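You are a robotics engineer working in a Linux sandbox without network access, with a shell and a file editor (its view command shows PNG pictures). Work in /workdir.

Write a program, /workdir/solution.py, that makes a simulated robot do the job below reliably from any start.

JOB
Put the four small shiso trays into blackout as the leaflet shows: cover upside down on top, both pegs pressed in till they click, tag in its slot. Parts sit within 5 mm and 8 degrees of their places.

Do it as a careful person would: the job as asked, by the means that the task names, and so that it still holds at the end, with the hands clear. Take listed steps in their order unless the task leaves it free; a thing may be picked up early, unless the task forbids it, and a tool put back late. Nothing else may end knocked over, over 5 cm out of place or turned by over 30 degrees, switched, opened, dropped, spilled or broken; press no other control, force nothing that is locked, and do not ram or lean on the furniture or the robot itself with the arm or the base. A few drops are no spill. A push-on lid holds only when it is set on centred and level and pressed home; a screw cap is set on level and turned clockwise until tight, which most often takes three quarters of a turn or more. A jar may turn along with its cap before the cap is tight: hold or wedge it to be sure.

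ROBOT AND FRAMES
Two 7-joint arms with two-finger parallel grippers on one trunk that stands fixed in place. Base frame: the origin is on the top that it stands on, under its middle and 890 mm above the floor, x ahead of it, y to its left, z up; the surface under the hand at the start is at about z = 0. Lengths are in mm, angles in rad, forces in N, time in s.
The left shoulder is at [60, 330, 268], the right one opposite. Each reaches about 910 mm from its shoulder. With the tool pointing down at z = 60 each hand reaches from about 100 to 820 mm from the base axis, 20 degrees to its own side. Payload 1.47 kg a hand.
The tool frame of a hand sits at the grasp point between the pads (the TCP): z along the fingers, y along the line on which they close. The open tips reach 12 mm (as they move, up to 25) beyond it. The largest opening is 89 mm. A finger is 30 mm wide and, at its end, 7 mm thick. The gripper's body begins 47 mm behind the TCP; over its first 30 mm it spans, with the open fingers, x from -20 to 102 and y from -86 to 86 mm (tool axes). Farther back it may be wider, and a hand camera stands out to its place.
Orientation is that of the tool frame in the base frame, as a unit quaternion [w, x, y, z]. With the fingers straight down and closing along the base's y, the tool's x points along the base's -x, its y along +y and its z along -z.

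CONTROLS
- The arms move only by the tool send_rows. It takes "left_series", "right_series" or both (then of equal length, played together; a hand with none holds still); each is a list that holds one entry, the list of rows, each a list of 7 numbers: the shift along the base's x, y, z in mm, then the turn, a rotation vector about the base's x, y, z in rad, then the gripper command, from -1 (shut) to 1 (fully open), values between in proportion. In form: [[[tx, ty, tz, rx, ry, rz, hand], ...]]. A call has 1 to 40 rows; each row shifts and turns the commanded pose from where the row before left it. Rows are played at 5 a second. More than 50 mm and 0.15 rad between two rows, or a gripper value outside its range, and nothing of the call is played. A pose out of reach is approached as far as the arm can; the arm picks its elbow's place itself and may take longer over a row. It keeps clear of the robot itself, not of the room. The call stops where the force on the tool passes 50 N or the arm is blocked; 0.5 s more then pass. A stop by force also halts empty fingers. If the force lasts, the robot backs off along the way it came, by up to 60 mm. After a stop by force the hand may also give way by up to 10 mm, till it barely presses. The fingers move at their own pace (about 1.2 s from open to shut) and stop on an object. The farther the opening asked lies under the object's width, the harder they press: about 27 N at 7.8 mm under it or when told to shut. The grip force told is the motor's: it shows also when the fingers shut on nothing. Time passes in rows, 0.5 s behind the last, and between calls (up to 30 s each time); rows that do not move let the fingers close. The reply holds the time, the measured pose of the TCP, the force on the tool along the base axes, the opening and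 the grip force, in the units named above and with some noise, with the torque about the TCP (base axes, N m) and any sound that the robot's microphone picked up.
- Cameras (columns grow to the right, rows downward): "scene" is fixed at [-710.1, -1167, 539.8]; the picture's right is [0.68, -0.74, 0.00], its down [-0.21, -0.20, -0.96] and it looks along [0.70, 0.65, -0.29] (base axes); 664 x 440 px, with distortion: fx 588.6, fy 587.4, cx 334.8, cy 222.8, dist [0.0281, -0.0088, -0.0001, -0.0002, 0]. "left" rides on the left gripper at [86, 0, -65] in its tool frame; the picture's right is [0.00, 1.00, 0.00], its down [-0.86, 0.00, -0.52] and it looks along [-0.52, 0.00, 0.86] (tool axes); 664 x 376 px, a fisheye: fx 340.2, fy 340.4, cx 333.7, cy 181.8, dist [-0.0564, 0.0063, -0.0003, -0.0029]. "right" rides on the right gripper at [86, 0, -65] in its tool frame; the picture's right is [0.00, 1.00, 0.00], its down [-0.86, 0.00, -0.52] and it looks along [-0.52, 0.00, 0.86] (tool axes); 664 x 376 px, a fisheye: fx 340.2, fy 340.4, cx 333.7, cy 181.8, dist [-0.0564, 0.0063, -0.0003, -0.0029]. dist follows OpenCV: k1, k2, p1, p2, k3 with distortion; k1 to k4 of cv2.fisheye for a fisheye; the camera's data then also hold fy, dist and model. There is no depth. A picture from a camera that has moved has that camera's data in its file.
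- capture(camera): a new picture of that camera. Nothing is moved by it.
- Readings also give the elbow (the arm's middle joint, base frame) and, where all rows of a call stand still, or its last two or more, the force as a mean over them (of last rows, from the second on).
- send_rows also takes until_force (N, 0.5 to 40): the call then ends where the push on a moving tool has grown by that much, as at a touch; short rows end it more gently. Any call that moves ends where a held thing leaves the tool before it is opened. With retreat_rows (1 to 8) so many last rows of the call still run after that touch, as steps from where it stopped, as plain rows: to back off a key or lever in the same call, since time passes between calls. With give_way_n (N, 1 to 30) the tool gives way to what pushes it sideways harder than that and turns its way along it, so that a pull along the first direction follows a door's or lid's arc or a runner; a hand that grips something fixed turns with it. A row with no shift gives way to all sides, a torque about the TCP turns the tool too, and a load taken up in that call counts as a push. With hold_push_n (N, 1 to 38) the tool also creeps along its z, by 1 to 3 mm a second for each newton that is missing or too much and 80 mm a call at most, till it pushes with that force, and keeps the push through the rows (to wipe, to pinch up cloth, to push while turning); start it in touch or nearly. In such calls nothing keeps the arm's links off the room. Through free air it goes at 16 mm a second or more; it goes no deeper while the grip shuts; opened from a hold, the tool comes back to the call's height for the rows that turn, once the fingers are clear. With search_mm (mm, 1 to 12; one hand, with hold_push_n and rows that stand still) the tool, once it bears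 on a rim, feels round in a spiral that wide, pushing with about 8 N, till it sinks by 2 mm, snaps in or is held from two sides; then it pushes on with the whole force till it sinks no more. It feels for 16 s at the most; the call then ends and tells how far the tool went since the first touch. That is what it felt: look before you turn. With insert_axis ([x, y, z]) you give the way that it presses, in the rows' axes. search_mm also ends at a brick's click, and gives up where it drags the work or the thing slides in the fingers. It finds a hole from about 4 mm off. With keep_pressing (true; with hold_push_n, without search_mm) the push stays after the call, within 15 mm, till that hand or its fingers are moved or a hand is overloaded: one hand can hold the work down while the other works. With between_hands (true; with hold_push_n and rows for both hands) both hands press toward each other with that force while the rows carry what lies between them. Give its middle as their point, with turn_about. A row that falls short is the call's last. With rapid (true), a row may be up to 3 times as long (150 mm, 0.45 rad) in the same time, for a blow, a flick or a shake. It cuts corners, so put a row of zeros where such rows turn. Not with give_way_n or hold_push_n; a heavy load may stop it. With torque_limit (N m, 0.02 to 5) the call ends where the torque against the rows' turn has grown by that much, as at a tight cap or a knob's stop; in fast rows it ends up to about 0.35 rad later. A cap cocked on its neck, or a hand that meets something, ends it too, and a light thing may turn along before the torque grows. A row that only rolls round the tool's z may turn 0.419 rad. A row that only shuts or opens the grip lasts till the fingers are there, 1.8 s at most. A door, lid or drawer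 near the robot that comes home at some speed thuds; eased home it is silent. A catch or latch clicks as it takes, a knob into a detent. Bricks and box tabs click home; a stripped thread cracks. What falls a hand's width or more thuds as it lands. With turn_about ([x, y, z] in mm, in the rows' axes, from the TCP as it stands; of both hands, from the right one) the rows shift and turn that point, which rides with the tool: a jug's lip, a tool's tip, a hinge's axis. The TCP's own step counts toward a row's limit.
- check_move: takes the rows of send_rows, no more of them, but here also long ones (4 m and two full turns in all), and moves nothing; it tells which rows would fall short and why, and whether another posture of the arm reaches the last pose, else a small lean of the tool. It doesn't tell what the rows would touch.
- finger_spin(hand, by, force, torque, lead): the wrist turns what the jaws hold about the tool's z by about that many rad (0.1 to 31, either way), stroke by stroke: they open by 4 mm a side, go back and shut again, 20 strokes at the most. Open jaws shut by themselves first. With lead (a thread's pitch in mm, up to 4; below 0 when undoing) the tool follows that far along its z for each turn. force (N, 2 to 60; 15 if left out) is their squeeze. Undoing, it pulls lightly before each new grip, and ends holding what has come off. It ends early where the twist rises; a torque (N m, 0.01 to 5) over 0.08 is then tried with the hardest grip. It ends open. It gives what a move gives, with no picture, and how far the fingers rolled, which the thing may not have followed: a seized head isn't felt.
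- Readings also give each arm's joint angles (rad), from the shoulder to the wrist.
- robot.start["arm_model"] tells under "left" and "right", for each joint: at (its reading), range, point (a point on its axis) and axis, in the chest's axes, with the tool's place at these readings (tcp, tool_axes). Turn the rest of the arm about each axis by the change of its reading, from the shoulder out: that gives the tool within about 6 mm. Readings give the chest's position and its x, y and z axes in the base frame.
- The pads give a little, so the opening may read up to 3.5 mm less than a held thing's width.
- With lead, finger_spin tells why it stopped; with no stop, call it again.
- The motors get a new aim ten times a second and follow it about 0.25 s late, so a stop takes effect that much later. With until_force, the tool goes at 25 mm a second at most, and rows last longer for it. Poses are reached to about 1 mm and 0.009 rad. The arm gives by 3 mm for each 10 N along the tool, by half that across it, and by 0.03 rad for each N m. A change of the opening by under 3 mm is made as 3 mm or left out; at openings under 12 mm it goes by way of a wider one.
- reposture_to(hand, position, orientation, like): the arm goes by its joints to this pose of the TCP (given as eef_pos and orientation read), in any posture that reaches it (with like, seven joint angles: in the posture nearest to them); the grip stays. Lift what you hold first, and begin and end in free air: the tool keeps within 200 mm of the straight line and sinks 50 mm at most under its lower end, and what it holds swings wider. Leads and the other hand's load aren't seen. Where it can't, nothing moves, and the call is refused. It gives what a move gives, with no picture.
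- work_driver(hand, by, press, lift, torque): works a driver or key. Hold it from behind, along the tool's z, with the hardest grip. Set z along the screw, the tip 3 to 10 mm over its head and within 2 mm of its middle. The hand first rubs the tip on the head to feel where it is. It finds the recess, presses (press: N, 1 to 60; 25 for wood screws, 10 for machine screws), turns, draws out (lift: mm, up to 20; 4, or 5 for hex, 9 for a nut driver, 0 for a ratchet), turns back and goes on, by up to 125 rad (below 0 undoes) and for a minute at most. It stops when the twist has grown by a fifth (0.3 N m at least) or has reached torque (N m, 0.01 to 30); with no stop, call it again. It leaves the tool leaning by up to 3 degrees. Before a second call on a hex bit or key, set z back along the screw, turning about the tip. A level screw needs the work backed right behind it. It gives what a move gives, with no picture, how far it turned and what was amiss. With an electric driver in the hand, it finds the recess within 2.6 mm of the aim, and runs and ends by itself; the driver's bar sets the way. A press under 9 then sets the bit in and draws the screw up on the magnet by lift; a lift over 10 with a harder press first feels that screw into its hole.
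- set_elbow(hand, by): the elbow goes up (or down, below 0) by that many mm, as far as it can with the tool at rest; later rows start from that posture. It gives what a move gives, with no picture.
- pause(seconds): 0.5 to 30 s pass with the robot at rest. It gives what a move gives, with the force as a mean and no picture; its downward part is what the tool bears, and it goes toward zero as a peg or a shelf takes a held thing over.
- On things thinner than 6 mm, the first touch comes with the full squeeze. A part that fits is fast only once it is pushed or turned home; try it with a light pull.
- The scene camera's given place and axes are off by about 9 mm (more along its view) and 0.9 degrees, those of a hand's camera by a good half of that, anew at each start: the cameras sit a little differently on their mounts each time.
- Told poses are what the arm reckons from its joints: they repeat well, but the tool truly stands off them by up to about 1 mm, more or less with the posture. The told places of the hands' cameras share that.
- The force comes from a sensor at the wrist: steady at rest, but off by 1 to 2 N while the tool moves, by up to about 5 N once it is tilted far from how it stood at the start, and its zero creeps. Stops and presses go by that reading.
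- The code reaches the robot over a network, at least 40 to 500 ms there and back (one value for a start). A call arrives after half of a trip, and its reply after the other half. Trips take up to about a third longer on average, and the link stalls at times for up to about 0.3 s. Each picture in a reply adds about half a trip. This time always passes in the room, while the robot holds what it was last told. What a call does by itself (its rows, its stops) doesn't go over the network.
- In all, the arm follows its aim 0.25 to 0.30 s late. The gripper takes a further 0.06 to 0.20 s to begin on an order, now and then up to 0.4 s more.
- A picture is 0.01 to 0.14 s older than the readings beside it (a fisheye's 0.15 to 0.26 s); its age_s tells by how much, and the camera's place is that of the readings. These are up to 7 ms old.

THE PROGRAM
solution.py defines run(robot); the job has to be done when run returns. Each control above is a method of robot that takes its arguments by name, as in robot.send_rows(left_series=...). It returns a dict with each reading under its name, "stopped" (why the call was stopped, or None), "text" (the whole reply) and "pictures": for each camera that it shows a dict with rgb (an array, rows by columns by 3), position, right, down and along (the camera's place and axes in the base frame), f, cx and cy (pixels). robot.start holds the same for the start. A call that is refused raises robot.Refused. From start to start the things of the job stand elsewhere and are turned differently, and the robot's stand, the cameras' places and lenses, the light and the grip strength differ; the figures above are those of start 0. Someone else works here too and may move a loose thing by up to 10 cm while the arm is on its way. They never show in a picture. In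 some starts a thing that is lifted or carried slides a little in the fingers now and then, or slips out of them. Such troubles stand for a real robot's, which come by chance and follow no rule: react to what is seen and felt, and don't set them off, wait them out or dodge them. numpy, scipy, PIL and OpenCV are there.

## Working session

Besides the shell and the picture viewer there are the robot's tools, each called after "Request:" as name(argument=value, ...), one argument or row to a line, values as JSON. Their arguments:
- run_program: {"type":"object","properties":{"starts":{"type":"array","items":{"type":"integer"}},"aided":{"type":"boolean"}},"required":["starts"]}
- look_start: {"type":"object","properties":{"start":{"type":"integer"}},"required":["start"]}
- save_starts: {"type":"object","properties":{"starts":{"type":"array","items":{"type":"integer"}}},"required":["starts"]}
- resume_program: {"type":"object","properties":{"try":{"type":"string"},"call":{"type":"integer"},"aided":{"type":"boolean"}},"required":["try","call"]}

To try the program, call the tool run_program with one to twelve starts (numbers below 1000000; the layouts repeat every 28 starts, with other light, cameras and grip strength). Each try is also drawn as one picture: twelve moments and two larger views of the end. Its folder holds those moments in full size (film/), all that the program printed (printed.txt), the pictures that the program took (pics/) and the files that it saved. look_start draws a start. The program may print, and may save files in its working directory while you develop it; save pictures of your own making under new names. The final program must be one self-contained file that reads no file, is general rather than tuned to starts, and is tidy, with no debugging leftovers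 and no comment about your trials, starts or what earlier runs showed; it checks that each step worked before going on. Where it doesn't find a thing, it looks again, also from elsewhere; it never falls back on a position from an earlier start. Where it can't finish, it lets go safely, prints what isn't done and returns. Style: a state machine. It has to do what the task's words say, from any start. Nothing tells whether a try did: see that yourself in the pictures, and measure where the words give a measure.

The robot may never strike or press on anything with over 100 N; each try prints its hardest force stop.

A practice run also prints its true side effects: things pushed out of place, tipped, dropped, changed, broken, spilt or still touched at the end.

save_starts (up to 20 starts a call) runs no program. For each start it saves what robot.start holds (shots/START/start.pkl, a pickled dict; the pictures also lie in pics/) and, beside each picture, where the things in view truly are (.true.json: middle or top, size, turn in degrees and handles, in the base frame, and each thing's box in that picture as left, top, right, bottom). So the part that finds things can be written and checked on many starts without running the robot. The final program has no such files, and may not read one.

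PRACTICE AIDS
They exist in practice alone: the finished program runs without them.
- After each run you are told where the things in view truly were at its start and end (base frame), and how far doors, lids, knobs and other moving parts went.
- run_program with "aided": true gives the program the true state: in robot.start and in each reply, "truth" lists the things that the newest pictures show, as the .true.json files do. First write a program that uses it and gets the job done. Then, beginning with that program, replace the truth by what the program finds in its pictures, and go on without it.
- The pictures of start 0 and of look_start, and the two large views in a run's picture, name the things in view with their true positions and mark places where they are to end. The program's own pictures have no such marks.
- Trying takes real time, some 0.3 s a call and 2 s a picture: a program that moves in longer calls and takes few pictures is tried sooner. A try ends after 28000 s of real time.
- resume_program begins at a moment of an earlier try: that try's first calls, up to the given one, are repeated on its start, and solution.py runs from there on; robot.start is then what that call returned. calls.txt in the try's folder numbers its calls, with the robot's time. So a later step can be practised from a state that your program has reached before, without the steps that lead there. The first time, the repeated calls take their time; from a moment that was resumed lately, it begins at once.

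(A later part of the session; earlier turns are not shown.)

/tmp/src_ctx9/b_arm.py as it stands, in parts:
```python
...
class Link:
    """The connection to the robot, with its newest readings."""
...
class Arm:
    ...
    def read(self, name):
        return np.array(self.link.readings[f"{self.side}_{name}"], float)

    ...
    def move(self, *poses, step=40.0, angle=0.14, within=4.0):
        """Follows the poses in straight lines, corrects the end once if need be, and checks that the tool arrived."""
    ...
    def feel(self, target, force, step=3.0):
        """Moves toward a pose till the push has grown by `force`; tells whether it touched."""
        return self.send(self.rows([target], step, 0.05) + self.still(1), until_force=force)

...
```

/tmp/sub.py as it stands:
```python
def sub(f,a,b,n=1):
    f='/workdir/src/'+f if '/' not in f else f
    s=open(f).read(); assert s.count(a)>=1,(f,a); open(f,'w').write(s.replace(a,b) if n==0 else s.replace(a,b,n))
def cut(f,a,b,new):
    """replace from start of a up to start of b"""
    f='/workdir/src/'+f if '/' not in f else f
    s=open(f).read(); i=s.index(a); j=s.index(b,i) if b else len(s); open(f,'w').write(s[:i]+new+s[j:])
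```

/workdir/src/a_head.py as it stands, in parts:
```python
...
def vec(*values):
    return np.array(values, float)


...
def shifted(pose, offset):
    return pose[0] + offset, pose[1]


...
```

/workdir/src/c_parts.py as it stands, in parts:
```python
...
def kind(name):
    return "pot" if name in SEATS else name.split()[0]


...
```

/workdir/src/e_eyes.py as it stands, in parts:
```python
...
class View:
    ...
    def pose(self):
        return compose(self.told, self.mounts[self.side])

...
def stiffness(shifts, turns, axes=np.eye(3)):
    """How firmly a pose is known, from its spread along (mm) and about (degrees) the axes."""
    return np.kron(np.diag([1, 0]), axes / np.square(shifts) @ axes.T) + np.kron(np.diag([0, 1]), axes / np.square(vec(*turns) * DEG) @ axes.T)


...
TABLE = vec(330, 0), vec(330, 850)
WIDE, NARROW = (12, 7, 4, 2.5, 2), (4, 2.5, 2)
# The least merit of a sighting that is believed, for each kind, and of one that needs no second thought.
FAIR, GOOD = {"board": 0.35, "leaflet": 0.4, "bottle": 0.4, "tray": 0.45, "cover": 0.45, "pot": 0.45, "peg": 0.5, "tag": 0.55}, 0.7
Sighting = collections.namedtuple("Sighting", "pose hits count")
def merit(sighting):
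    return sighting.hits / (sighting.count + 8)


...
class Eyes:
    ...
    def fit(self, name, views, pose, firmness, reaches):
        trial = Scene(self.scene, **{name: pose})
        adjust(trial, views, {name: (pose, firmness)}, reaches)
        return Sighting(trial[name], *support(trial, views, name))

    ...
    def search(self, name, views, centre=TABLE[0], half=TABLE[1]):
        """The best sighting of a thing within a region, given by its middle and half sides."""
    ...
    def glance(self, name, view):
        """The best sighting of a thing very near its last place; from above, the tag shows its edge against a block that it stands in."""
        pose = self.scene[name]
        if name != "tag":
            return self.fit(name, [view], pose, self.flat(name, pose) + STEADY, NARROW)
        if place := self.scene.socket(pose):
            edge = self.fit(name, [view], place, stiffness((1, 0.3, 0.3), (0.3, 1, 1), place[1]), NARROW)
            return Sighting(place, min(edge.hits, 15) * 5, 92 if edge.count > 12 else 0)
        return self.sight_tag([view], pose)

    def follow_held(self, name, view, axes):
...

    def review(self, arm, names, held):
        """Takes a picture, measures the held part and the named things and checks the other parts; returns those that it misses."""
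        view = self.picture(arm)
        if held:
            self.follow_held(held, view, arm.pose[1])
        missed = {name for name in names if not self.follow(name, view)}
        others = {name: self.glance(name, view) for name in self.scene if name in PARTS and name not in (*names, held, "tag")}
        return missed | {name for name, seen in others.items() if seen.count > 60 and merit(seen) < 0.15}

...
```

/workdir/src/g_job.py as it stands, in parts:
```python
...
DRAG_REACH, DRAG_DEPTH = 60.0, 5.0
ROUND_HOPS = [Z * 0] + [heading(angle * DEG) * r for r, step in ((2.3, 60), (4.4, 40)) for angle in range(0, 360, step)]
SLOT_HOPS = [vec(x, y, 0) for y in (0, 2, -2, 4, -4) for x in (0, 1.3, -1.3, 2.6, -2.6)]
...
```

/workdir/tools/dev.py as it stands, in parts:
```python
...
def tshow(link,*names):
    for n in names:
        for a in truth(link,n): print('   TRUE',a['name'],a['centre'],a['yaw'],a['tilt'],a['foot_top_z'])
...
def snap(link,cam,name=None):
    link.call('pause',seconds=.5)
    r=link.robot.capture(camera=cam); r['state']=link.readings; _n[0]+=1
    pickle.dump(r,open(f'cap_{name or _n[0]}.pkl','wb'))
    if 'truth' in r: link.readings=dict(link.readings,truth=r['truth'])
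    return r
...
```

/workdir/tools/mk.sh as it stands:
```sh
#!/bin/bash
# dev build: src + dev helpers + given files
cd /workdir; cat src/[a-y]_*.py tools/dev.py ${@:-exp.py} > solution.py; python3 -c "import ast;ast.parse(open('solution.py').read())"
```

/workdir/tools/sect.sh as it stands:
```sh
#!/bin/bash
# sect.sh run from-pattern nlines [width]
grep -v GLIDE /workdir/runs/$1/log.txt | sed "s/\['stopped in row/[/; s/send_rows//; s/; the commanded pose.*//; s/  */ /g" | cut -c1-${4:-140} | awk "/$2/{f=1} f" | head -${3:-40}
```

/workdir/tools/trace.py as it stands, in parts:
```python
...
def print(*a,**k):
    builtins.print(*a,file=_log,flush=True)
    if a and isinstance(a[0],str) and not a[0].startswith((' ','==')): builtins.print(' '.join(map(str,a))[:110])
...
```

```bash
cd /workdir && cat > /tmp/poke.py <<'E'
import re,glob,sys,numpy as np
np.set_printoptions(suppress=True,precision=1)
V=lambda s:np.array(eval(re.sub(r'(?<=[\d.]) +(?=[-\d])',',',s.replace(',',' '))))
ok,no=[],[]
for f in sorted(glob.glob('runs/044_start*/log.txt')):
    L=open(f).read().split('\n')
    for i,l in enumerate(L):
        if l.startswith('== peg_to_tray'):
            j=i+1; seeks=[]; perr=terr=None
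            while j<len(L) and (not L[j].startswith('==') or L[j].startswith('== seek')):
                m=L[j]
                if m.startswith('== seek'): seeks.append([V('['+m.split('[')[1])])
                elif 'send_rows' in m and seeks and re.search(r'(left|right) 5 ',m): seeks[-1].append(V(re.search(r'\[[^\]]*\]',m).group(0)))
                elif 'see' in m and 'ERR' in m and not seeks:
                    err=V(re.search(r'ERR (\[[^\]]*\])',m).group(1))
                    if ' tray ' in m: terr=err
                    elif 'peg' in m: perr=err; p=V(re.search(r'\[[^\]]*\]',m).group(0))
                j+=1
            if len(seeks)==2:
                rim=seeks[1][0]; print(f[5:-8],'at',p[:2],'rel.err',(terr-perr)[:2],'pokes',' '.join(f'{(q-rim)[:2]}{rim[2]-q[2]:.0f}' for q in seeks[1][1:6]))
E
python3 /tmp/poke.py
```

```text
044_start56 at [334.3 -57. ] rel.err [-0.9 -0.6] pokes [-0.4 -0. ]2 [1.5 0.2]4
044_start56 at [ 333.  -323.7] rel.err [0.7 1.9] pokes [0.  0.1]-1 [ 3.6 -0.7]5
044_start57 at [340.5 -46.8] rel.err [ 0.2 -1. ] pokes [-0.1  0.4]2 [1.4 0.4]4
044_start57 at [ 339.7 -314.6] rel.err [-0.2  0.1] pokes [ 0.3 -0.2]0 [1.6 0.3]5
044_start58 at [ 331.9 -256.8] rel.err [-0.2  1. ] pokes [ 0.1 -0. ]5
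044_start58 at [335.6  10.8] rel.err [0.2 1.1] pokes [-0.2  0.8]1 [ 2.1 -0.1]6
044_start59 at [ 340.3 -313.9] rel.err [-0.3 -0.5] pokes [0.3 0.1]-0 [ 1.5 -0.2]-2 [2.2 1.9]-0 [-0.5  2.3]-0 [-1.1  0.2]4
044_start59 at [339.7 -46.5] rel.err [ 0.8 -0.6] pokes [0.3 0.3]2 [1.7 0.3]6
044_start60 at [184.  -84.6] rel.err [-0.1 -0.3] pokes [0.1 0.2]-1 [2.1 0.3]6
044_start60 at [449.8 -46.8] rel.err [-0.8  0. ] pokes [0.2 0. ]2 [2.7 0.2]0 [2.1 0.9]-1 [-1.9  1.2]5
044_start61 at [ 308.5 -338.2] rel.err [ 1.8 -1.5] pokes [-1.   0.5]4 [ 2.2 -0. ]2 [-0.   1.5]0 [-0.5  1.6]2 [-1.4  0.7]5
044_start61 at [324.1 -71.3] rel.err [-0.8  0.2] pokes [0.  0.1]-0 [1.1 0.5]-1 [2.8 2. ]2 [-0.4  2.2]2 [-1.9  0.2]-0
044_start62 at [ 160.3 -144.2] rel.err [-0.7  1. ] pokes [-0.   0.1]0 [2.8 0.5]2 [1.5 1.7]-1 [-0.7  2. ]4
044_start62 at [422.3 -75.2] rel.err [-0.9 -0.1] pokes [0.5 0.1]6
044_start63 at [132.7  25.4] rel.err [-1.2 -0.4] pokes [ 0.  -0.2]1 [ 1.9 -0.1]1 [1.3 1.2]3 [0.  2.2]6
044_start63 at [392.6  88.2] rel.err [ 0.6 -0.4] pokes [-0.5  0.6]0 [ 1.7 -0.1]2 [1.3 1.9]1 [-0.2  1.8]2 [-1.4  0.2]1
044_start64 at [331.2 -80. ] rel.err [ 0.7 -0.5] pokes [0.  0.3]1 [ 1.9 -0.1]3 [0.7 1.4]6
044_start64 at [ 332.3 -347.3] rel.err [-0.6  0.8] pokes [-0.1  0.2]2 [1.8 0. ]5
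044_start65 at [ 340.1 -313.8] rel.err [0.6 0.1] pokes [-0.4 -0. ]1 [ 0.9 -0.4]6
044_start65 at [338.8 -46.5] rel.err [ 0.3 -0.1] pokes [ 0.2 -0. ]-1 [ 1.6 -0.9]-0 [1.6 1.4]7
044_start66 at [339.  -47.4] rel.err [0.1 0.6] pokes [0.1 0.5]1 [1.4 0.3]6
044_start66 at [ 338.6 -312.3] rel.err [-0.5  1.2] pokes [ 0.6 -0.4]2 [ 1.7 -0.1]0 [0.6 1.7]3 [-0.6  2. ]7
044_start67 at [ 340.4 -311. ] rel.err [0.2 7. ] pokes [ 0.3 -0.2]-2 [ 2.9 -0.2]-2 [0.6 3. ]-3 [-1.7  2.3]-2 [-2.8  0.3]-2
044_start67 at [ 342.2 -310.6] rel.err [-0.6  1.6] pokes [ 0.5 -0.7]-0 [ 1.3 -0.3]6
044_start67 at [339.2 -41.1] rel.err [-0.2 -0.1] pokes [-0.4 -0.2]1 [ 1.6 -0.1]5
```

```bash
cd /workdir && sed -i "s/print(f\[5:-8\],'at',p\[:2\],/print(f[5:-8],'drag',(rim-seeks[0][-1])[:2],/" /tmp/poke.py && sed -i "s/{(q-rim)\[:2\]}{rim\[2\]-q\[2\]:.0f}' for q in seeks\[1\]\[1:6\]))/{rim[2]-q[2]:.0f}' for q in seeks[1][1:]),'in at',(seeks[1][-1]-rim)[:2])/" /tmp/poke.py && python3 /tmp/poke.py; tools/sect.sh 044_start65 '== peg_to_tray' 22
```

```text
044_start56 drag [-0.1  0. ] rel.err [-0.9 -0.6] pokes 2 4 in at [1.5 0.2]
044_start56 drag [ 7.7 -0.4] rel.err [0.7 1.9] pokes -1 5 in at [ 3.6 -0.7]
044_start57 drag [0.3 0.1] rel.err [ 0.2 -1. ] pokes 2 4 in at [1.4 0.4]
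044_start57 drag [-2.2 -1. ] rel.err [-0.2  0.1] pokes 0 5 in at [1.6 0.3]
044_start58 drag [-24.1  -0.8] rel.err [-0.2  1. ] pokes 5 in at [ 0.1 -0. ]
044_start58 drag [-0.   0.6] rel.err [0.2 1.1] pokes 1 6 in at [ 2.1 -0.1]
044_start59 drag [-4.8  1.3] rel.err [-0.3 -0.5] pokes -0 -2 -0 -0 4 in at [-1.1  0.2]
044_start59 drag [-0.3 -0.2] rel.err [ 0.8 -0.6] pokes 2 6 in at [1.7 0.3]
044_start60 drag [ 1.2 -1.8] rel.err [-0.1 -0.3] pokes -1 6 in at [2.1 0.3]
044_start60 drag [-1.9 21.6] rel.err [-0.8  0. ] pokes 2 0 -1 5 in at [-1.9  1.2]
044_start61 drag [2.2 5.3] rel.err [ 1.8 -1.5] pokes 4 2 0 2 5 in at [-1.4  0.7]
044_start61 drag [-0.5  1.2] rel.err [-0.8  0.2] pokes -0 -1 2 2 -0 2 2 4 in at [ 3.6 -0.5]
044_start62 drag [-5.3 15.1] rel.err [-0.7  1. ] pokes 0 2 -1 4 in at [-0.7  2. ]
044_start62 drag [-0.   0.3] rel.err [-0.9 -0.1] pokes 6 in at [0.5 0.1]
044_start63 drag [ 0.3 -0.8] rel.err [-1.2 -0.4] pokes 1 1 3 6 in at [0.  2.2]
044_start63 drag [  6.6 -22.5] rel.err [ 0.6 -0.4] pokes 0 2 1 2 1 -0 6 in at [ 0.1 -1.7]
044_start64 drag [-1.2  1.8] rel.err [ 0.7 -0.5] pokes 1 3 6 in at [0.7 1.4]
044_start64 drag [-3.  -0.9] rel.err [-0.6  0.8] pokes 2 5 in at [1.8 0. ]
044_start65 drag [ 6.9 -0.2] rel.err [0.6 0.1] pokes 1 6 in at [ 0.9 -0.4]
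044_start65 drag [-0.5  1.3] rel.err [ 0.3 -0.1] pokes -1 -0 7 in at [1.6 1.4]
044_start66 drag [ 0.5 -0.7] rel.err [0.1 0.6] pokes 1 6 in at [1.4 0.3]
044_start66 drag [ 4.6 -0.5] rel.err [-0.5  1.2] pokes 2 0 3 7 in at [-0.6  2. ]
044_start67 drag [1.6 4.1] rel.err [0.2 7. ] pokes -2 -2 -3 -2 -2 -3 -3 -3 -2 -2 -3 -2 -2 -2 -2 3 in at [ 2.8 -2.9]
044_start67 drag [-3.2 -2.8] rel.err [-0.6  1.6] pokes -0 6 in at [ 1.3 -0.3]
044_start67 drag [-5.5  1.3] rel.err [-0.2 -0.1] pokes 1 5 in at [ 1.6 -0.1]
== peg_to_tray peg 2 451.4
 plan right 0.8 tilt 0 args [1.0, 5.76]
 see 34 peg 2 [186.9, 55.2, 29.0] yaw 1 tilt 0 ERR [-0.1, 0.2, -0.0] ttilt 0 moved 0.3
 right 5 470.0 [186.9, 54.3, 57.3] F [0.3, -0.5, 0.0] w 25.6 []
 plan right 0.6 tilt 0 args [1.0, 0.0]
 see 35 tray [339.7, -179.7, 48.0] yaw -180 tilt 0 ERR [-0.3, 0.3, -0.0] ttilt 0 moved 0.5
 see 35 cover [336.6, -179.7, 48.0] yaw 178 tilt 180 ERR [-0.4, 0.3, -0.0] ttilt 180 moved 0.3
 see 35 peg 2 [340.1, -313.8, 126.9] yaw -60 tilt 1 ERR [-0.9, 0.2, -0.1] ttilt 0 moved 1.0
== seek peg 2 482.7 [ 333.5 -313.27 100.45]
 right 3 487.0 [333.7, -312.2, 102.5] F [0.2, -0.4, 0.1] w 17.3 []
 right 5 491.8 [333.3, -313.2, 96.1] F [0.1, -0.4, -0.2] w 17.3 []
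== seek peg 2 493.4 [ 340.25 -313.38 94.39]
 right 5 495.1 [339.8, -313.4, 93.8] F [-0.2, -0.3, 0.7] w 17.3 [ 4 (right hand): TOUCH']
 right 5 502.1 [341.2, -313.8, 88.7] F [-0.1, -0.2, -0.5] w 17.3 [ 8 (right hand): TOUCH']
 see 36 tray [340.2, -179.6, 48.0] yaw -180 tilt 0 ERR [-0.8, 0.4, -0.0] ttilt 0 moved 0.5
 see 36 cover [341.4, -178.9, 48.0] yaw -180 tilt 180 ERR [-0.6, 1.1, -0.0] ttilt 180 moved 5.0
 see 36 peg 2 [341.2, -313.9, 61.2] yaw -60 tilt 0 ERR [0.2, 0.1, 1.2] ttilt 0 moved 1.1
== press_peg peg 2 506.9
 plan right 0.4 tilt 0 args [0.0, 0.0, -1.0]
 right 3 520.1 [342.0, -313.7, 102.9] F [0.2, -0.3, 0.2] w 0.0 [ 11 (right hand): TOUCH']
 right 523.0 [342.4, -313.7, 102.5] F [-0.6, -0.3, 5.7] w 0.0 []
 right 524.5 [343.0, -313.7, 101.6] F [-0.7, -0.7, 8.6] w 0.0 []
```

```bash
cd /workdir && python3 - <<'E'
exec(open('/tmp/sub.py').read())
cut('e_eyes.py','''        if name != "tag":
            seen = self.fit(name, [view], self.scene[name], stiffness((2, 0.7, 2)''','''    def review(''','''        if name != "tag":
            fits = [self.fit(name, [view], shifted(self.scene[name], axes @ slide), stiffness((2, 0.7, 2), (1.5, 6, 1.5), axes), WIDE) for slide in SLIDES]
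            seen = max(fits, key=lambda seen: merit(seen) + 0.1 * (seen is fits[0]))
            if merit(seen) > FAIR[kind(name)] / 2:
                self.scene[name] = seen.pose

''')
sub('e_eyes.py','''WIDE, NARROW = (12, 7, 4, 2.5, 2), (4, 2.5, 2)
''','''WIDE, NARROW = (12, 7, 4, 2.5, 2), (4, 2.5, 2)
SLIDES = [vec(x, 0, z) for x, z in ((0, 0), (6, 0), (-6, 0), (0, 6), (0, -6))]
''')
E
grep -E " 49[0-9]\.[0-9]" runs/044_start65/calls.txt
cat > exp.py <<'E'
def run(robot):
    link=Link(robot); arm=link.arms['right']; arm.asked=0
    rim=(vec(340.25,-313.38,94.39),arm.pose[1])
    out=[]
    for x,y in [(0,0),(0,0),(0,0),(-1,0),(-2,0),(-3,0),(0,0),(1,0),(2,0),(3,0),(4,0),(1,0),(1,1),(1,2),(1,3),(1,-1),(1,-2),(1,-3),(0,0)]:
        arm.move(shifted(rim,vec(x,y,1.5)),within=0.6); a=arm.pose[0]-rim[0]
        arm.feel(shifted(rim,vec(x,y,-7.5)),5,step=1.5); b=arm.pose[0]-rim[0]
        print((x,y),a.round(1),b.round(1))
        arm.move(shifted(rim,vec(x,y,1.5)))
    snap(link,'right'); tshow(link,'watering','peg','cover')
E
tools/mk.sh exp.py
```

```text
270 491.8 s send_rows
271 493.4 s send_rows
272 495.1 s send_rows
273 496.6 s send_rows
274 498.1 s send_rows
275 499.7 s send_rows
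```

Request:
resume_program(
  try="044_start65",
  call=271,
  aided=true,
)

```text
start 65: the program ran to its end; ended at 600 s after 70 calls; force stops 0; side effects: dark peg is still touched; picture: runs/045_start65/film.png
truly, at the start (base frame, mm): square watering tray middle [331.0, -180.0, 28.0], turned -90.0 degrees; small shiso tray middle [285.0, 195.0, 40.0], turned -91.0 degrees; small shiso tray middle [423.0, 55.0, 40.0], turned 0.0 degrees; small shiso tray middle [285.0, 55.0, 40.0], turned 91.0 degrees; small shiso tray middle [545.0, 220.0, 32.0], turned 85.0 degrees; square cover tray middle [259.0, -502.0, 28.0], turned -179.0 degrees; crop tag middle [187.0, 200.0, 37.0], turned -90.0 degrees; rim peg middle [187.0, 55.0, 29.0], turned 15.0 degrees; rim peg middle [170.0, -84.0, 17.0], turned -179.0 degrees; blackout leaflet middle [595.0, -200.0, 133.0], turned -90.0 degrees; misting bottle trigger middle [269.0, 358.0, 184.0], turned to -0.0 degrees (shut 0.0, open 20.0); tray work board middle [325.0, -200.0, 17.0], turned -90.0 degrees; misting bottle middle [239.0, 363.0, 114.0], turned 170.0 degrees
truly, at the end (base frame, mm): square watering tray middle [330.0, -179.0, 28.0], turned -91.0 degrees; small shiso tray middle [395.0, -125.0, 46.0], turned -91.0 degrees; small shiso tray middle [285.0, -123.0, 46.0], turned -1.0 degrees; small shiso tray middle [393.0, -235.0, 46.0], turned 89.0 degrees; small shiso tray middle [283.0, -234.0, 46.0], turned 89.0 degrees; square cover tray middle [341.0, -181.0, 68.0], turned -90.0 degrees; crop tag middle [187.0, 200.0, 37.0], turned -90.0 degrees; rim peg middle [340.0, -313.0, 69.0], turned -45.0 degrees; rim peg middle [170.0, -84.0, 17.0], turned -179.0 degrees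; tray work board middle [325.0, -200.0, 17.0], turned -90.0 degrees; blackout leaflet middle [595.0, -200.0, 133.0], turned -90.0 degrees
truly, parts that move: misting bottle trigger turns from 0 (shut) to 20 (open) degrees: -0 at the start, -0 to -0 on the way, -0 at the end
(0, 0) [-0.4  0.2  1.4] [-0.4  0.2 -0.5]
(0, 0) [-0.4  0.1  1.4] [-0.4  0.2  1. ]
(0, 0) [ 0.1 -0.3  1.2] [ 0.1 -0.4  1.2]
(-1, 0) [-1.9 -0.3  1. ] [-0.8  0.2 -2.2]
(-2, 0) [-2.1 -0.   1.4] [-1.2  0.3 -2.8]
(-3, 0) [-3.4 -0.5  1. ] [-2.4 -0.  -6.3]
(0, 0) [ 0.2 -0.3  1.4] [-0.4  0.4 -2.2]
(1, 0) [0.8 0.3 1.8] [ 0.9  0.3 -1.2]
(2, 0) [ 2.1 -0.1  2.4] [ 1.9 -0.4 -1.1]
(3, 0) [ 3.2 -0.9  1.5] [ 3.4  0.2 -1.3]
(4, 0) [4.2 0.2 1.7] [ 4.9  0.2 -1.2]
(1, 0) [ 1.1 -0.   1.3] [ 1.6 -0.2 -1.3]
(1, 1) [0.9 0.5 1.4] [ 1.1  0.5 -1.1]
(1, 2) [0.9 1.8 1.7] [ 0.9  2.1 -1.5]
(1, 3) [0.9 3.6 1.6] [ 0.8  2.4 -1.1]
(1, -1) [ 1.4 -0.9  1.4] [ 0.9 -0.3 -1.2]
(1, -2) [ 0.9 -1.5  1.5] [ 1.1 -2.  -1.3]
(1, -3) [ 1.1 -3.3  1.9] [ 0.6 -2.5 -1.2]
(0, 0) [0.2 0.4 1.9] [-0.2 -0.3 -2.4]
   TRUE square watering tray [330.0, -179.0, 28.0] -91.0 0 [8.0, 48.0]
   TRUE rim peg [340.0, -313.0, 69.0] -45.0 1 [51.0, 87.0]
   TRUE rim peg [170.0, -84.0, 17.0] -179.0 90 [7.0, 27.0]
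   TRUE square cover tray [341.0, -181.0, 68.0] -90.0 180 [48.0, 88.0]
```

```bash
cd /workdir && python3 - <<'E'
exec(open('/tmp/sub.py').read())
sub('g_job.py','for r, step in ((2.3, 60), (4.4, 40))','for r, step in ((2.3, 60), (1.2, 120), (4.4, 40), (3.2, 90))')
E
tools/mk.sh tools/trace.py tools/trace_eyes.py
```

```text
(no output)
```

Request:
run_program(
  starts=[68,69,70,71,72,73,74,75,76,77,78,79],
  aided=true,
)

```text
start 68: the program ran to its end; ended at 2090 s after 1284 calls; force stops 0; side effects: none; picture: runs/046_start68/film.png
truly, at the start (base frame, mm): square watering tray middle [246.0, -119.0, 28.0], turned -175.0 degrees; small shiso tray middle [281.0, 271.0, 40.0], turned -92.0 degrees; small shiso tray middle [416.0, 128.0, 40.0], turned -1.0 degrees; small shiso tray middle [278.0, 131.0, 40.0], turned 90.0 degrees; small shiso tray middle [476.0, 282.0, 40.0], turned 121.0 degrees; square cover tray middle [290.0, -515.0, 28.0], turned 70.0 degrees; crop tag middle [184.0, 278.0, 37.0], turned -91.0 degrees; rim peg middle [182.0, 193.0, 29.0], turned -91.0 degrees; rim peg middle [189.0, 83.0, 17.0], turned 155.0 degrees; misting bottle trigger middle [269.0, 458.0, 184.0], turned to -0.0 degrees (shut 0.0, open 20.0); blackout leaflet middle [602.0, -87.0, 133.0], turned -91.0 degrees; misting bottle middle [239.0, 463.0, 114.0], turned 170.0 degrees; tray work board middle [312.0, -125.0, 17.0], turned -91.0 degrees
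truly, at the end (base frame, mm): square watering tray middle [246.0, -119.0, 28.0], turned -175.0 degrees; small shiso tray middle [306.0, -174.0, 46.0], turned -84.0 degrees; small shiso tray middle [297.0, -67.0, 46.0], turned 5.0 degrees; small shiso tray middle [197.0, -188.0, 46.0], turned 95.0 degrees; small shiso tray middle [188.0, -79.0, 46.0], turned 96.0 degrees; square cover tray middle [397.0, -219.0, 63.0], turned 79.0 degrees; crop tag middle [184.0, 278.0, 37.0], turned -91.0 degrees; rim peg middle [182.0, 193.0, 29.0], turned -91.0 degrees; rim peg middle [189.0, 83.0, 17.0], turned 155.0 degrees; misting bottle trigger middle [269.0, 458.0, 184.0], turned to -0.0 degrees (shut 0.0, open 20.0); misting bottle middle [239.0, 463.0, 114.0], turned 170.0 degrees; tray work board middle [312.0, -125.0, 17.0], turned -91.0 degrees
truly, parts that move: misting bottle trigger turns from 0 (shut) to 20 (open) degrees: -0 at the start, -0 to -0 on the way, -0 at the end
seat_pot: stopped in row 6 (left hand): the held thing left the tool; the commanded pose is now the measured o
lay_cover: stopped in row 30 (right hand): the held thing left the tool; the commanded pose is now the measure
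lay_cover: stopped in row 9 (right hand): the held thing left the tool; the commanded pose is now the measured
Not done: cover, peg 1, peg 2, tag

start 69: the program ran to its end; ended at 910 s after 506 calls; force stops 0; side effects: none; picture: runs/046_start69/film.png
truly, at the start (base frame, mm): square watering tray middle [292.0, -189.0, 28.0], turned 9.0 degrees; small shiso tray middle [285.0, 195.0, 40.0], turned -91.0 degrees; small shiso tray middle [423.0, 55.0, 40.0], turned 0.0 degrees; small shiso tray middle [285.0, 55.0, 40.0], turned 91.0 degrees; small shiso tray middle [475.0, 245.0, 40.0], turned -166.0 degrees; square cover tray middle [342.0, -604.0, 28.0], turned 15.0 degrees; crop tag middle [187.0, 200.0, 37.0], turned -90.0 degrees; rim peg middle [187.0, 115.0, 29.0], turned -90.0 degrees; rim peg middle [186.0, -4.0, 17.0], turned -171.0 degrees; misting bottle trigger middle [269.0, 358.0, 184.0], turned to -0.0 degrees (shut 0.0, open 20.0); misting bottle middle [239.0, 363.0, 114.0], turned 170.0 degrees; tray work board middle [325.0, -200.0, 17.0], turned -90.0 degrees; blackout leaflet middle [595.0, -200.0, 133.0], turned -90.0 degrees
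truly, at the end (base frame, mm): square watering tray middle [293.0, -189.0, 28.0], turned 9.0 degrees; square cover tray middle [292.0, -180.0, 68.0], turned 9.0 degrees; crop tag middle [312.0, -310.0, 51.0], turned -171.0 degrees; rim peg middle [159.0, -201.0, 54.0], turned -17.0 degrees; rim peg middle [424.0, -160.0, 54.0], turned 58.0 degrees
truly, parts that move: misting bottle trigger turns from 0 (shut) to 20 (open) degrees: -0 at the start, -0 to -0 on the way, -0 at the end
seat_pot: the fingers missed purple, 0 mm apart
The blackout set is complete.

start 70: the program ran to its end; ended at 821 s after 428 calls; force stops 0; side effects: none; picture: runs/046_start70/film.png
truly, at the start (base frame, mm): square watering tray middle [331.0, -130.0, 28.0], turned -90.0 degrees; small shiso tray middle [285.0, 245.0, 40.0], turned -91.0 degrees; small shiso tray middle [423.0, 105.0, 40.0], turned 0.0 degrees; small shiso tray middle [285.0, 105.0, 40.0], turned 91.0 degrees; small shiso tray middle [459.0, 340.0, 37.0], turned -133.0 degrees; square cover tray middle [345.0, -541.0, 28.0], turned 157.0 degrees; crop tag middle [187.0, 250.0, 37.0], turned -90.0 degrees; rim peg middle [187.0, 165.0, 29.0], turned -90.0 degrees; rim peg middle [204.0, 77.0, 17.0], turned 98.0 degrees; misting bottle trigger middle [269.0, 408.0, 184.0], turned to -0.0 degrees (shut 0.0, open 20.0); misting bottle middle [239.0, 413.0, 114.0], turned 170.0 degrees; blackout leaflet middle [595.0, -150.0, 133.0], turned -90.0 degrees; tray work board middle [325.0, -150.0, 17.0], turned -90.0 degrees
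truly, at the end (base frame, mm): square watering tray middle [332.0, -130.0, 28.0], turned -89.0 degrees; square cover tray middle [341.0, -130.0, 68.0], turned 91.0 degrees; crop tag middle [209.0, -131.0, 51.0], turned 90.0 degrees; rim peg middle [342.0, -264.0, 54.0], turned -176.0 degrees; rim peg middle [340.0, 4.0, 54.0], turned 80.0 degrees; misting bottle middle [239.0, 413.0, 114.0], turned 170.0 degrees
truly, parts that move: misting bottle trigger turns from 0 (shut) to 20 (open) degrees: -0 at the start, -0 to -0 on the way, -0 at the end
The blackout set is complete.

start 71: the program ran to its end; ended at 684 s after 403 calls; force stops 0; side effects: none; picture: runs/046_start71/film.png
truly, at the start (base frame, mm): square watering tray middle [326.0, -174.0, 28.0], turned -90.0 degrees; small shiso tray middle [283.0, 201.0, 40.0], turned -91.0 degrees; small shiso tray middle [420.0, 60.0, 40.0], turned 0.0 degrees; small shiso tray middle [282.0, 61.0, 40.0], turned 91.0 degrees; small shiso tray middle [414.0, 223.0, 40.0], turned 96.0 degrees; square cover tray middle [293.0, -509.0, 28.0], turned -161.0 degrees; crop tag middle [185.0, 207.0, 37.0], turned -90.0 degrees; rim peg middle [185.0, 122.0, 29.0], turned -90.0 degrees; rim peg middle [173.0, -81.0, 17.0], turned -147.0 degrees; misting bottle trigger middle [269.0, 358.0, 184.0], turned to -0.0 degrees (shut 0.0, open 20.0); misting bottle middle [239.0, 363.0, 114.0], turned 170.0 degrees; tray work board middle [320.0, -194.0, 17.0], turned -90.0 degrees; blackout leaflet middle [595.0, -200.0, 133.0], turned -90.0 degrees
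truly, at the end (base frame, mm): square watering tray middle [327.0, -175.0, 28.0], turned -90.0 degrees; square cover tray middle [336.0, -175.0, 68.0], turned 90.0 degrees; crop tag middle [205.0, -175.0, 51.0], turned 90.0 degrees; rim peg middle [336.0, -309.0, 55.0], turned -153.0 degrees; rim peg middle [336.0, -41.0, 54.0], turned 81.0 degrees
truly, parts that move: misting bottle trigger turns from 0 (shut) to 20 (open) degrees: -0 at the start, -0 to -0 on the way, -0 at the end
The blackout set is complete.

start 72: the program ran to its end; ended at 595 s after 385 calls; force stops 0; side effects: none; picture: runs/046_start72/film.png
truly, at the start (base frame, mm): square watering tray middle [307.0, -137.0, 28.0], turned 100.0 degrees; small shiso tray middle [282.0, 239.0, 40.0], turned -92.0 degrees; small shiso tray middle [419.0, 98.0, 40.0], turned -1.0 degrees; small shiso tray middle [281.0, 99.0, 40.0], turned 90.0 degrees; small shiso tray middle [419.0, 221.0, 40.0], turned -89.0 degrees; square cover tray middle [287.0, -501.0, 28.0], turned -110.0 degrees; crop tag middle [184.0, 245.0, 37.0], turned -91.0 degrees; rim peg middle [183.0, 160.0, 29.0], turned -91.0 degrees; rim peg middle [183.0, 100.0, 29.0], turned -91.0 degrees; misting bottle trigger middle [269.0, 408.0, 184.0], turned to -0.0 degrees (shut 0.0, open 20.0); misting bottle middle [239.0, 413.0, 114.0], turned 170.0 degrees; blackout leaflet middle [599.0, -135.0, 133.0], turned -90.0 degrees; tray work board middle [318.0, -156.0, 17.0], turned -91.0 degrees
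truly, at the end (base frame, mm): square watering tray middle [308.0, -137.0, 28.0], turned 100.0 degrees; small shiso tray middle [256.0, -202.0, 46.0], turned -80.0 degrees; small shiso tray middle [363.0, -182.0, 46.0], turned 10.0 degrees; small shiso tray middle [236.0, -94.0, 46.0], turned 100.0 degrees; small shiso tray middle [343.0, -75.0, 46.0], turned -80.0 degrees; square cover tray middle [300.0, -138.0, 68.0], turned 100.0 degrees; crop tag middle [428.0, -115.0, 51.0], turned -80.0 degrees; rim peg middle [323.0, -270.0, 54.0], turned -142.0 degrees; rim peg middle [276.0, -7.0, 54.0], turned -87.0 degrees; misting bottle middle [239.0, 413.0, 114.0], turned 170.0 degrees
truly, parts that move: misting bottle trigger turns from 0 (shut) to 20 (open) degrees: -0 at the start, -0 to -0 on the way, -0 at the end
The blackout set is complete.

start 73: the program ran to its end; ended at 2039 s after 1254 calls; force stops 0; side effects: dark dome is still touched; picture: runs/046_start73/film.png
truly, at the start (base frame, mm): square watering tray middle [286.0, 259.0, 28.0], turned 1.0 degrees; small shiso tray middle [282.0, 624.0, 40.0], turned -92.0 degrees; small shiso tray middle [416.0, 480.0, 40.0], turned -1.0 degrees; small shiso tray middle [279.0, 484.0, 40.0], turned 90.0 degrees; small shiso tray middle [440.0, 720.0, 36.0], turned 10.0 degrees; square cover tray middle [244.0, -68.0, 28.0], turned -6.0 degrees; crop tag middle [184.0, 631.0, 37.0], turned -91.0 degrees; rim peg middle [172.0, 584.0, 17.0], turned -125.0 degrees; rim peg middle [118.0, 475.0, 9.0], turned -114.0 degrees; misting bottle trigger middle [269.0, 758.0, 184.0], turned to -0.0 degrees (shut 0.0, open 20.0); misting bottle middle [239.0, 763.0, 114.0],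 turned 170.0 degrees; blackout leaflet middle [597.0, 260.0, 133.0], turned -89.0 degrees; tray work board middle [312.0, 228.0, 17.0], turned -91.0 degrees
truly, at the end (base frame, mm): square watering tray middle [286.0, 259.0, 28.0], turned 1.0 degrees; small shiso tray middle [230.0, 321.0, 46.0], turned -89.0 degrees; small shiso tray middle [234.0, 212.0, 46.0], turned 1.0 degrees; small shiso tray middle [341.0, 323.0, 46.0], turned 91.0 degrees; small shiso tray middle [342.0, 214.0, 46.0], turned 1.0 degrees; square cover tray middle [126.0, -60.0, 77.0], turned 173.0 degrees; crop tag middle [184.0, 631.0, 37.0], turned -91.0 degrees; rim peg middle [173.0, 583.0, 17.0], turned -126.0 degrees; rim peg middle [118.0, 475.0, 9.0], turned -114.0 degrees; misting bottle trigger middle [269.0, 758.0, 184.0], turned to -0.0 degrees (shut 0.0, open 20.0); misting bottle middle [239.0, 763.0, 114.0], turned 170.0 degrees
truly, parts that move: misting bottle trigger turns from 0 (shut) to 20 (open) degrees: -0 at the start, -0 to -0 on the way, -0 at the end
lay_cover: stopped in row 3 (right hand): the held thing left the tool; the commanded pose is now the measured
Not done: cover, peg 1, peg 2, tag

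start 74: the program ran to its end; ended at 869 s after 549 calls; force stops 0; side effects: none; picture: runs/046_start74/film.png
truly, at the start (base frame, mm): square watering tray middle [259.0, -121.0, 28.0], turned -176.0 degrees; small shiso tray middle [285.0, 295.0, 40.0], turned -91.0 degrees; small shiso tray middle [423.0, 155.0, 40.0], turned 0.0 degrees; small shiso tray middle [285.0, 155.0, 40.0], turned 91.0 degrees; small shiso tray middle [539.0, 300.0, 32.0], turned 158.0 degrees; square cover tray middle [313.0, -467.0, 28.0], turned -169.0 degrees; crop tag middle [187.0, 300.0, 37.0], turned -90.0 degrees; rim peg middle [187.0, 215.0, 29.0], turned -90.0 degrees; rim peg middle [176.0, 83.0, 17.0], turned 164.0 degrees; misting bottle trigger middle [269.0, 458.0, 184.0], turned to -0.0 degrees (shut 0.0, open 20.0); blackout leaflet middle [595.0, -100.0, 133.0], turned -90.0 degrees; tray work board middle [325.0, -100.0, 17.0], turned -90.0 degrees; misting bottle middle [239.0, 463.0, 114.0], turned 170.0 degrees
truly, at the end (base frame, mm): square watering tray middle [260.0, -122.0, 28.0], turned -176.0 degrees; square cover tray middle [261.0, -131.0, 68.0], turned 4.0 degrees; crop tag middle [253.0, 1.0, 51.0], turned 4.0 degrees; rim peg middle [127.0, -139.0, 54.0], turned -119.0 degrees; rim peg middle [394.0, -122.0, 54.0], turned 47.0 degrees; misting bottle trigger middle [269.0, 458.0, 184.0], turned to -0.0 degrees (shut 0.0, open 20.0); misting bottle middle [239.0, 463.0, 114.0], turned 170.0 degrees
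truly, parts that move: misting bottle trigger turns from 0 (shut) to 20 (open) degrees: -0 at the start, -0 to -0 on the way, -0 at the end
seat_pot: stopped in row 7 (left hand): the held thing left the tool; the commanded pose is now the measured o
seat_pot: stopped in row 5 (left hand): the held thing left the tool; the commanded pose is now the measured o
seat_pot: stopped in row 5 (left hand): the held thing left the tool; the commanded pose is now the measured o
The blackout set is complete.

start 75: the program ran to its end; ended at 738 s after 472 calls; force stops 0; side effects: none; picture: runs/046_start75/film.png
truly, at the start (base frame, mm): square watering tray middle [326.0, 222.0, 28.0], turned -90.0 degrees; small shiso tray middle [282.0, 597.0, 40.0], turned -91.0 degrees; small shiso tray middle [419.0, 457.0, 40.0], turned 0.0 degrees; small shiso tray middle [281.0, 457.0, 40.0], turned 91.0 degrees; small shiso tray middle [466.0, 616.0, 40.0], turned -105.0 degrees; square cover tray middle [232.0, -120.0, 28.0], turned 2.0 degrees; crop tag middle [184.0, 603.0, 37.0], turned -90.0 degrees; rim peg middle [190.0, 392.0, 17.0], turned 175.0 degrees; rim peg middle [183.0, 458.0, 29.0], turned -90.0 degrees; misting bottle trigger middle [269.0, 758.0, 184.0], turned to -0.0 degrees (shut 0.0, open 20.0); misting bottle middle [239.0, 763.0, 114.0], turned 170.0 degrees; tray work board middle [320.0, 202.0, 17.0], turned -90.0 degrees; blackout leaflet middle [600.0, 274.0, 133.0], turned -90.0 degrees
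truly, at the end (base frame, mm): square watering tray middle [327.0, 222.0, 28.0], turned -90.0 degrees; square cover tray middle [336.0, 222.0, 68.0], turned -90.0 degrees; crop tag middle [205.0, 222.0, 51.0], turned 90.0 degrees; rim peg middle [335.0, 88.0, 54.0], turned -95.0 degrees; rim peg middle [336.0, 356.0, 54.0], turned -60.0 degrees; misting bottle trigger middle [269.0, 758.0, 184.0], turned to -0.0 degrees (shut 0.0, open 20.0); misting bottle middle [239.0, 763.0, 114.0], turned 170.0 degrees
truly, parts that move: misting bottle trigger turns from 0 (shut) to 20 (open) degrees: -0 at the start, -0 to -0 on the way, -0 at the end
seat_pot: the fingers missed pink, 0 mm apart
The blackout set is complete.

start 76: the program ran to its end; ended at 696 s after 460 calls; force stops 0; side effects: none; picture: runs/046_start76/film.png
truly, at the start (base frame, mm): square watering tray middle [331.0, -80.0, 28.0], turned -90.0 degrees; small shiso tray middle [296.0, 345.0, 40.0], turned -99.0 degrees; small shiso tray middle [457.0, 189.0, 40.0], turned 76.0 degrees; small shiso tray middle [285.0, 155.0, 40.0], turned 91.0 degrees; small shiso tray middle [547.0, 331.0, 32.0], turned 91.0 degrees; square cover tray middle [321.0, -459.0, 28.0], turned -91.0 degrees; crop tag middle [187.0, 300.0, 37.0], turned -90.0 degrees; rim peg middle [187.0, 215.0, 29.0], turned -90.0 degrees; rim peg middle [174.0, 63.0, 17.0], turned -59.0 degrees; misting bottle trigger middle [269.0, 458.0, 184.0], turned to -0.0 degrees (shut 0.0, open 20.0); blackout leaflet middle [595.0, -100.0, 133.0], turned -90.0 degrees; tray work board middle [325.0, -100.0, 17.0], turned -90.0 degrees; misting bottle middle [239.0, 463.0, 114.0], turned 170.0 degrees
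truly, at the end (base frame, mm): square watering tray middle [333.0, -79.0, 28.0], turned -90.0 degrees; small shiso tray middle [287.0, -135.0, 46.0], turned 90.0 degrees; square cover tray middle [342.0, -79.0, 68.0], turned 90.0 degrees; crop tag middle [210.0, -79.0, 51.0], turned 90.0 degrees; rim peg middle [342.0, 54.0, 54.0], turned -127.0 degrees; rim peg middle [342.0, -213.0, 54.0], turned -63.0 degrees; misting bottle trigger middle [269.0, 458.0, 184.0], turned to -0.0 degrees (shut 0.0, open 20.0); misting bottle middle [239.0, 463.0, 114.0], turned 170.0 degrees
truly, parts that move: misting bottle trigger turns from 0 (shut) to 20 (open) degrees: -0 at the start, -0 to -0 on the way, -0 at the end
seat_pot: stopped in row 5 (left hand): the held thing left the tool; the commanded pose is now the measured o
The blackout set is complete.

start 77: the program ran to its end; ended at 841 s after 497 calls; force stops 0; side effects: none; picture: runs/046_start77/film.png
truly, at the start (base frame, mm): square watering tray middle [320.0, -176.0, 28.0], turned -91.0 degrees; small shiso tray middle [282.0, 200.0, 40.0], turned -92.0 degrees; small shiso tray middle [417.0, 57.0, 40.0], turned -1.0 degrees; small shiso tray middle [279.0, 60.0, 40.0], turned 90.0 degrees; small shiso tray middle [475.0, 228.0, 40.0], turned -161.0 degrees; square cover tray middle [318.0, -573.0, 28.0], turned 89.0 degrees; crop tag middle [184.0, 207.0, 37.0], turned -91.0 degrees; rim peg middle [209.0, 101.0, 17.0], turned 164.0 degrees; rim peg middle [125.0, 62.0, 9.0], turned -147.0 degrees; misting bottle trigger middle [269.0, 358.0, 184.0], turned to -0.0 degrees (shut 0.0, open 20.0); misting bottle middle [239.0, 363.0, 114.0], turned 170.0 degrees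; blackout leaflet middle [604.0, -180.0, 133.0], turned -90.0 degrees; tray work board middle [313.0, -196.0, 17.0], turned -91.0 degrees
truly, at the end (base frame, mm): square watering tray middle [320.0, -175.0, 28.0], turned -91.0 degrees; small shiso tray middle [385.0, -122.0, 46.0], turned -91.0 degrees; small shiso tray middle [276.0, -119.0, 46.0], turned -1.0 degrees; small shiso tray middle [383.0, -231.0, 46.0], turned 88.0 degrees; small shiso tray middle [273.0, -230.0, 46.0], turned 179.0 degrees; square cover tray middle [329.0, -175.0, 68.0], turned -91.0 degrees; crop tag middle [165.0, 178.0, 11.0], turned -54.0 degrees; rim peg middle [326.0, -309.0, 54.0], turned -136.0 degrees; rim peg middle [332.0, -41.0, 54.0], turned -156.0 degrees; misting bottle trigger middle [269.0, 358.0, 184.0], turned to -0.0 degrees (shut 0.0, open 20.0); misting bottle middle [239.0, 363.0, 114.0], turned 170.0 degrees
truly, parts that move: misting bottle trigger turns from 0 (shut) to 20 (open) degrees: -0 at the start, -0 to -0 on the way, -0 at the end
seat_pot: stopped in row 5 (left hand): the held thing left the tool; the commanded pose is now the measured o
seat_pot: stopped in row 4 (right hand): the held thing left the tool; the commanded pose is now the measured 
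insert_tag: stopped (right hand): the held thing left the tool; the commanded pose is now the measured one
place_tag: no way to take tag
place_tag: no way to take tag
place_tag: no way to take tag
place_tag: no way to take tag
place_tag: no way to take tag
place_tag: no way to take tag
place_tag: no way to take tag
place_tag: no way to take tag
Not done: tag

start 78: the program ran to its end; ended at 732 s after 512 calls; force stops 0; side effects: none; picture: runs/046_start78/film.png
truly, at the start (base frame, mm): square watering tray middle [331.0, -180.0, 28.0], turned -90.0 degrees; small shiso tray middle [291.0, 243.0, 40.0], turned 177.0 degrees; small shiso tray middle [423.0, 55.0, 40.0], turned 0.0 degrees; small shiso tray middle [285.0, 55.0, 40.0], turned 91.0 degrees; small shiso tray middle [478.0, 192.0, 40.0], turned -162.0 degrees; square cover tray middle [288.0, -493.0, 28.0], turned -167.0 degrees; crop tag middle [187.0, 200.0, 37.0], turned -90.0 degrees; rim peg middle [180.0, -52.0, 17.0], turned -63.0 degrees; rim peg middle [200.0, 26.0, 17.0], turned -91.0 degrees; misting bottle trigger middle [269.0, 358.0, 184.0], turned to -0.0 degrees (shut 0.0, open 20.0); blackout leaflet middle [604.0, -201.0, 133.0], turned -90.0 degrees; tray work board middle [325.0, -200.0, 17.0], turned -90.0 degrees; misting bottle middle [239.0, 363.0, 114.0], turned 170.0 degrees
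truly, at the end (base frame, mm): square watering tray middle [332.0, -178.0, 28.0], turned -90.0 degrees; square cover tray middle [341.0, -178.0, 68.0], turned 90.0 degrees; crop tag middle [210.0, -178.0, 51.0], turned 90.0 degrees; rim peg middle [341.0, -44.0, 54.0], turned 81.0 degrees; rim peg middle [341.0, -312.0, 54.0], turned 177.0 degrees
truly, parts that move: misting bottle trigger turns from 0 (shut) to 20 (open) degrees: -0 at the start, -0 to -0 on the way, -0 at the end
seat_pot: stopped in row 4 (right hand): the held thing left the tool; the commanded pose is now the measured 
peg_to_tray: stopped (right hand): the held thing left the tool; the commanded pose is now the measured one
The blackout set is complete.

start 79: the program ran to its end; ended at 661 s after 437 calls; force stops 0; side effects: none; picture: runs/046_start79/film.png
truly, at the start (base frame, mm): square watering tray middle [326.0, -77.0, 28.0], turned -90.0 degrees; small shiso tray middle [281.0, 298.0, 40.0], turned -91.0 degrees; small shiso tray middle [418.0, 158.0, 40.0], turned 0.0 degrees; small shiso tray middle [280.0, 158.0, 40.0], turned 91.0 degrees; small shiso tray middle [458.0, 373.0, 38.0], turned -172.0 degrees; square cover tray middle [307.0, -500.0, 28.0], turned -173.0 degrees; crop tag middle [183.0, 304.0, 37.0], turned -90.0 degrees; rim peg middle [131.0, 63.0, 9.0], turned 12.0 degrees; rim peg middle [182.0, 111.0, 17.0], turned -47.0 degrees; misting bottle trigger middle [269.0, 458.0, 184.0], turned to -0.0 degrees (shut 0.0, open 20.0); blackout leaflet middle [595.0, -100.0, 133.0], turned -90.0 degrees; misting bottle middle [239.0, 463.0, 114.0], turned 170.0 degrees; tray work board middle [319.0, -97.0, 17.0], turned -90.0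 degrees
truly, at the end (base frame, mm): square watering tray middle [326.0, -76.0, 28.0], turned -91.0 degrees; small shiso tray middle [281.0, -131.0, 46.0], turned 180.0 degrees; square cover tray middle [334.0, -75.0, 68.0], turned -91.0 degrees; crop tag middle [204.0, -74.0, 51.0], turned 89.0 degrees; rim peg middle [336.0, 58.0, 54.0], turned -45.0 degrees; rim peg middle [333.0, -210.0, 54.0], turned -78.0 degrees; misting bottle trigger middle [269.0, 458.0, 184.0], turned to -0.0 degrees (shut 0.0, open 20.0); misting bottle middle [239.0, 463.0, 114.0], turned 170.0 degrees
truly, parts that move: misting bottle trigger turns from 0 (shut) to 20 (open) degrees: -0 at the start, -0 to -0 on the way, -0 at the end
The blackout set is complete.
```

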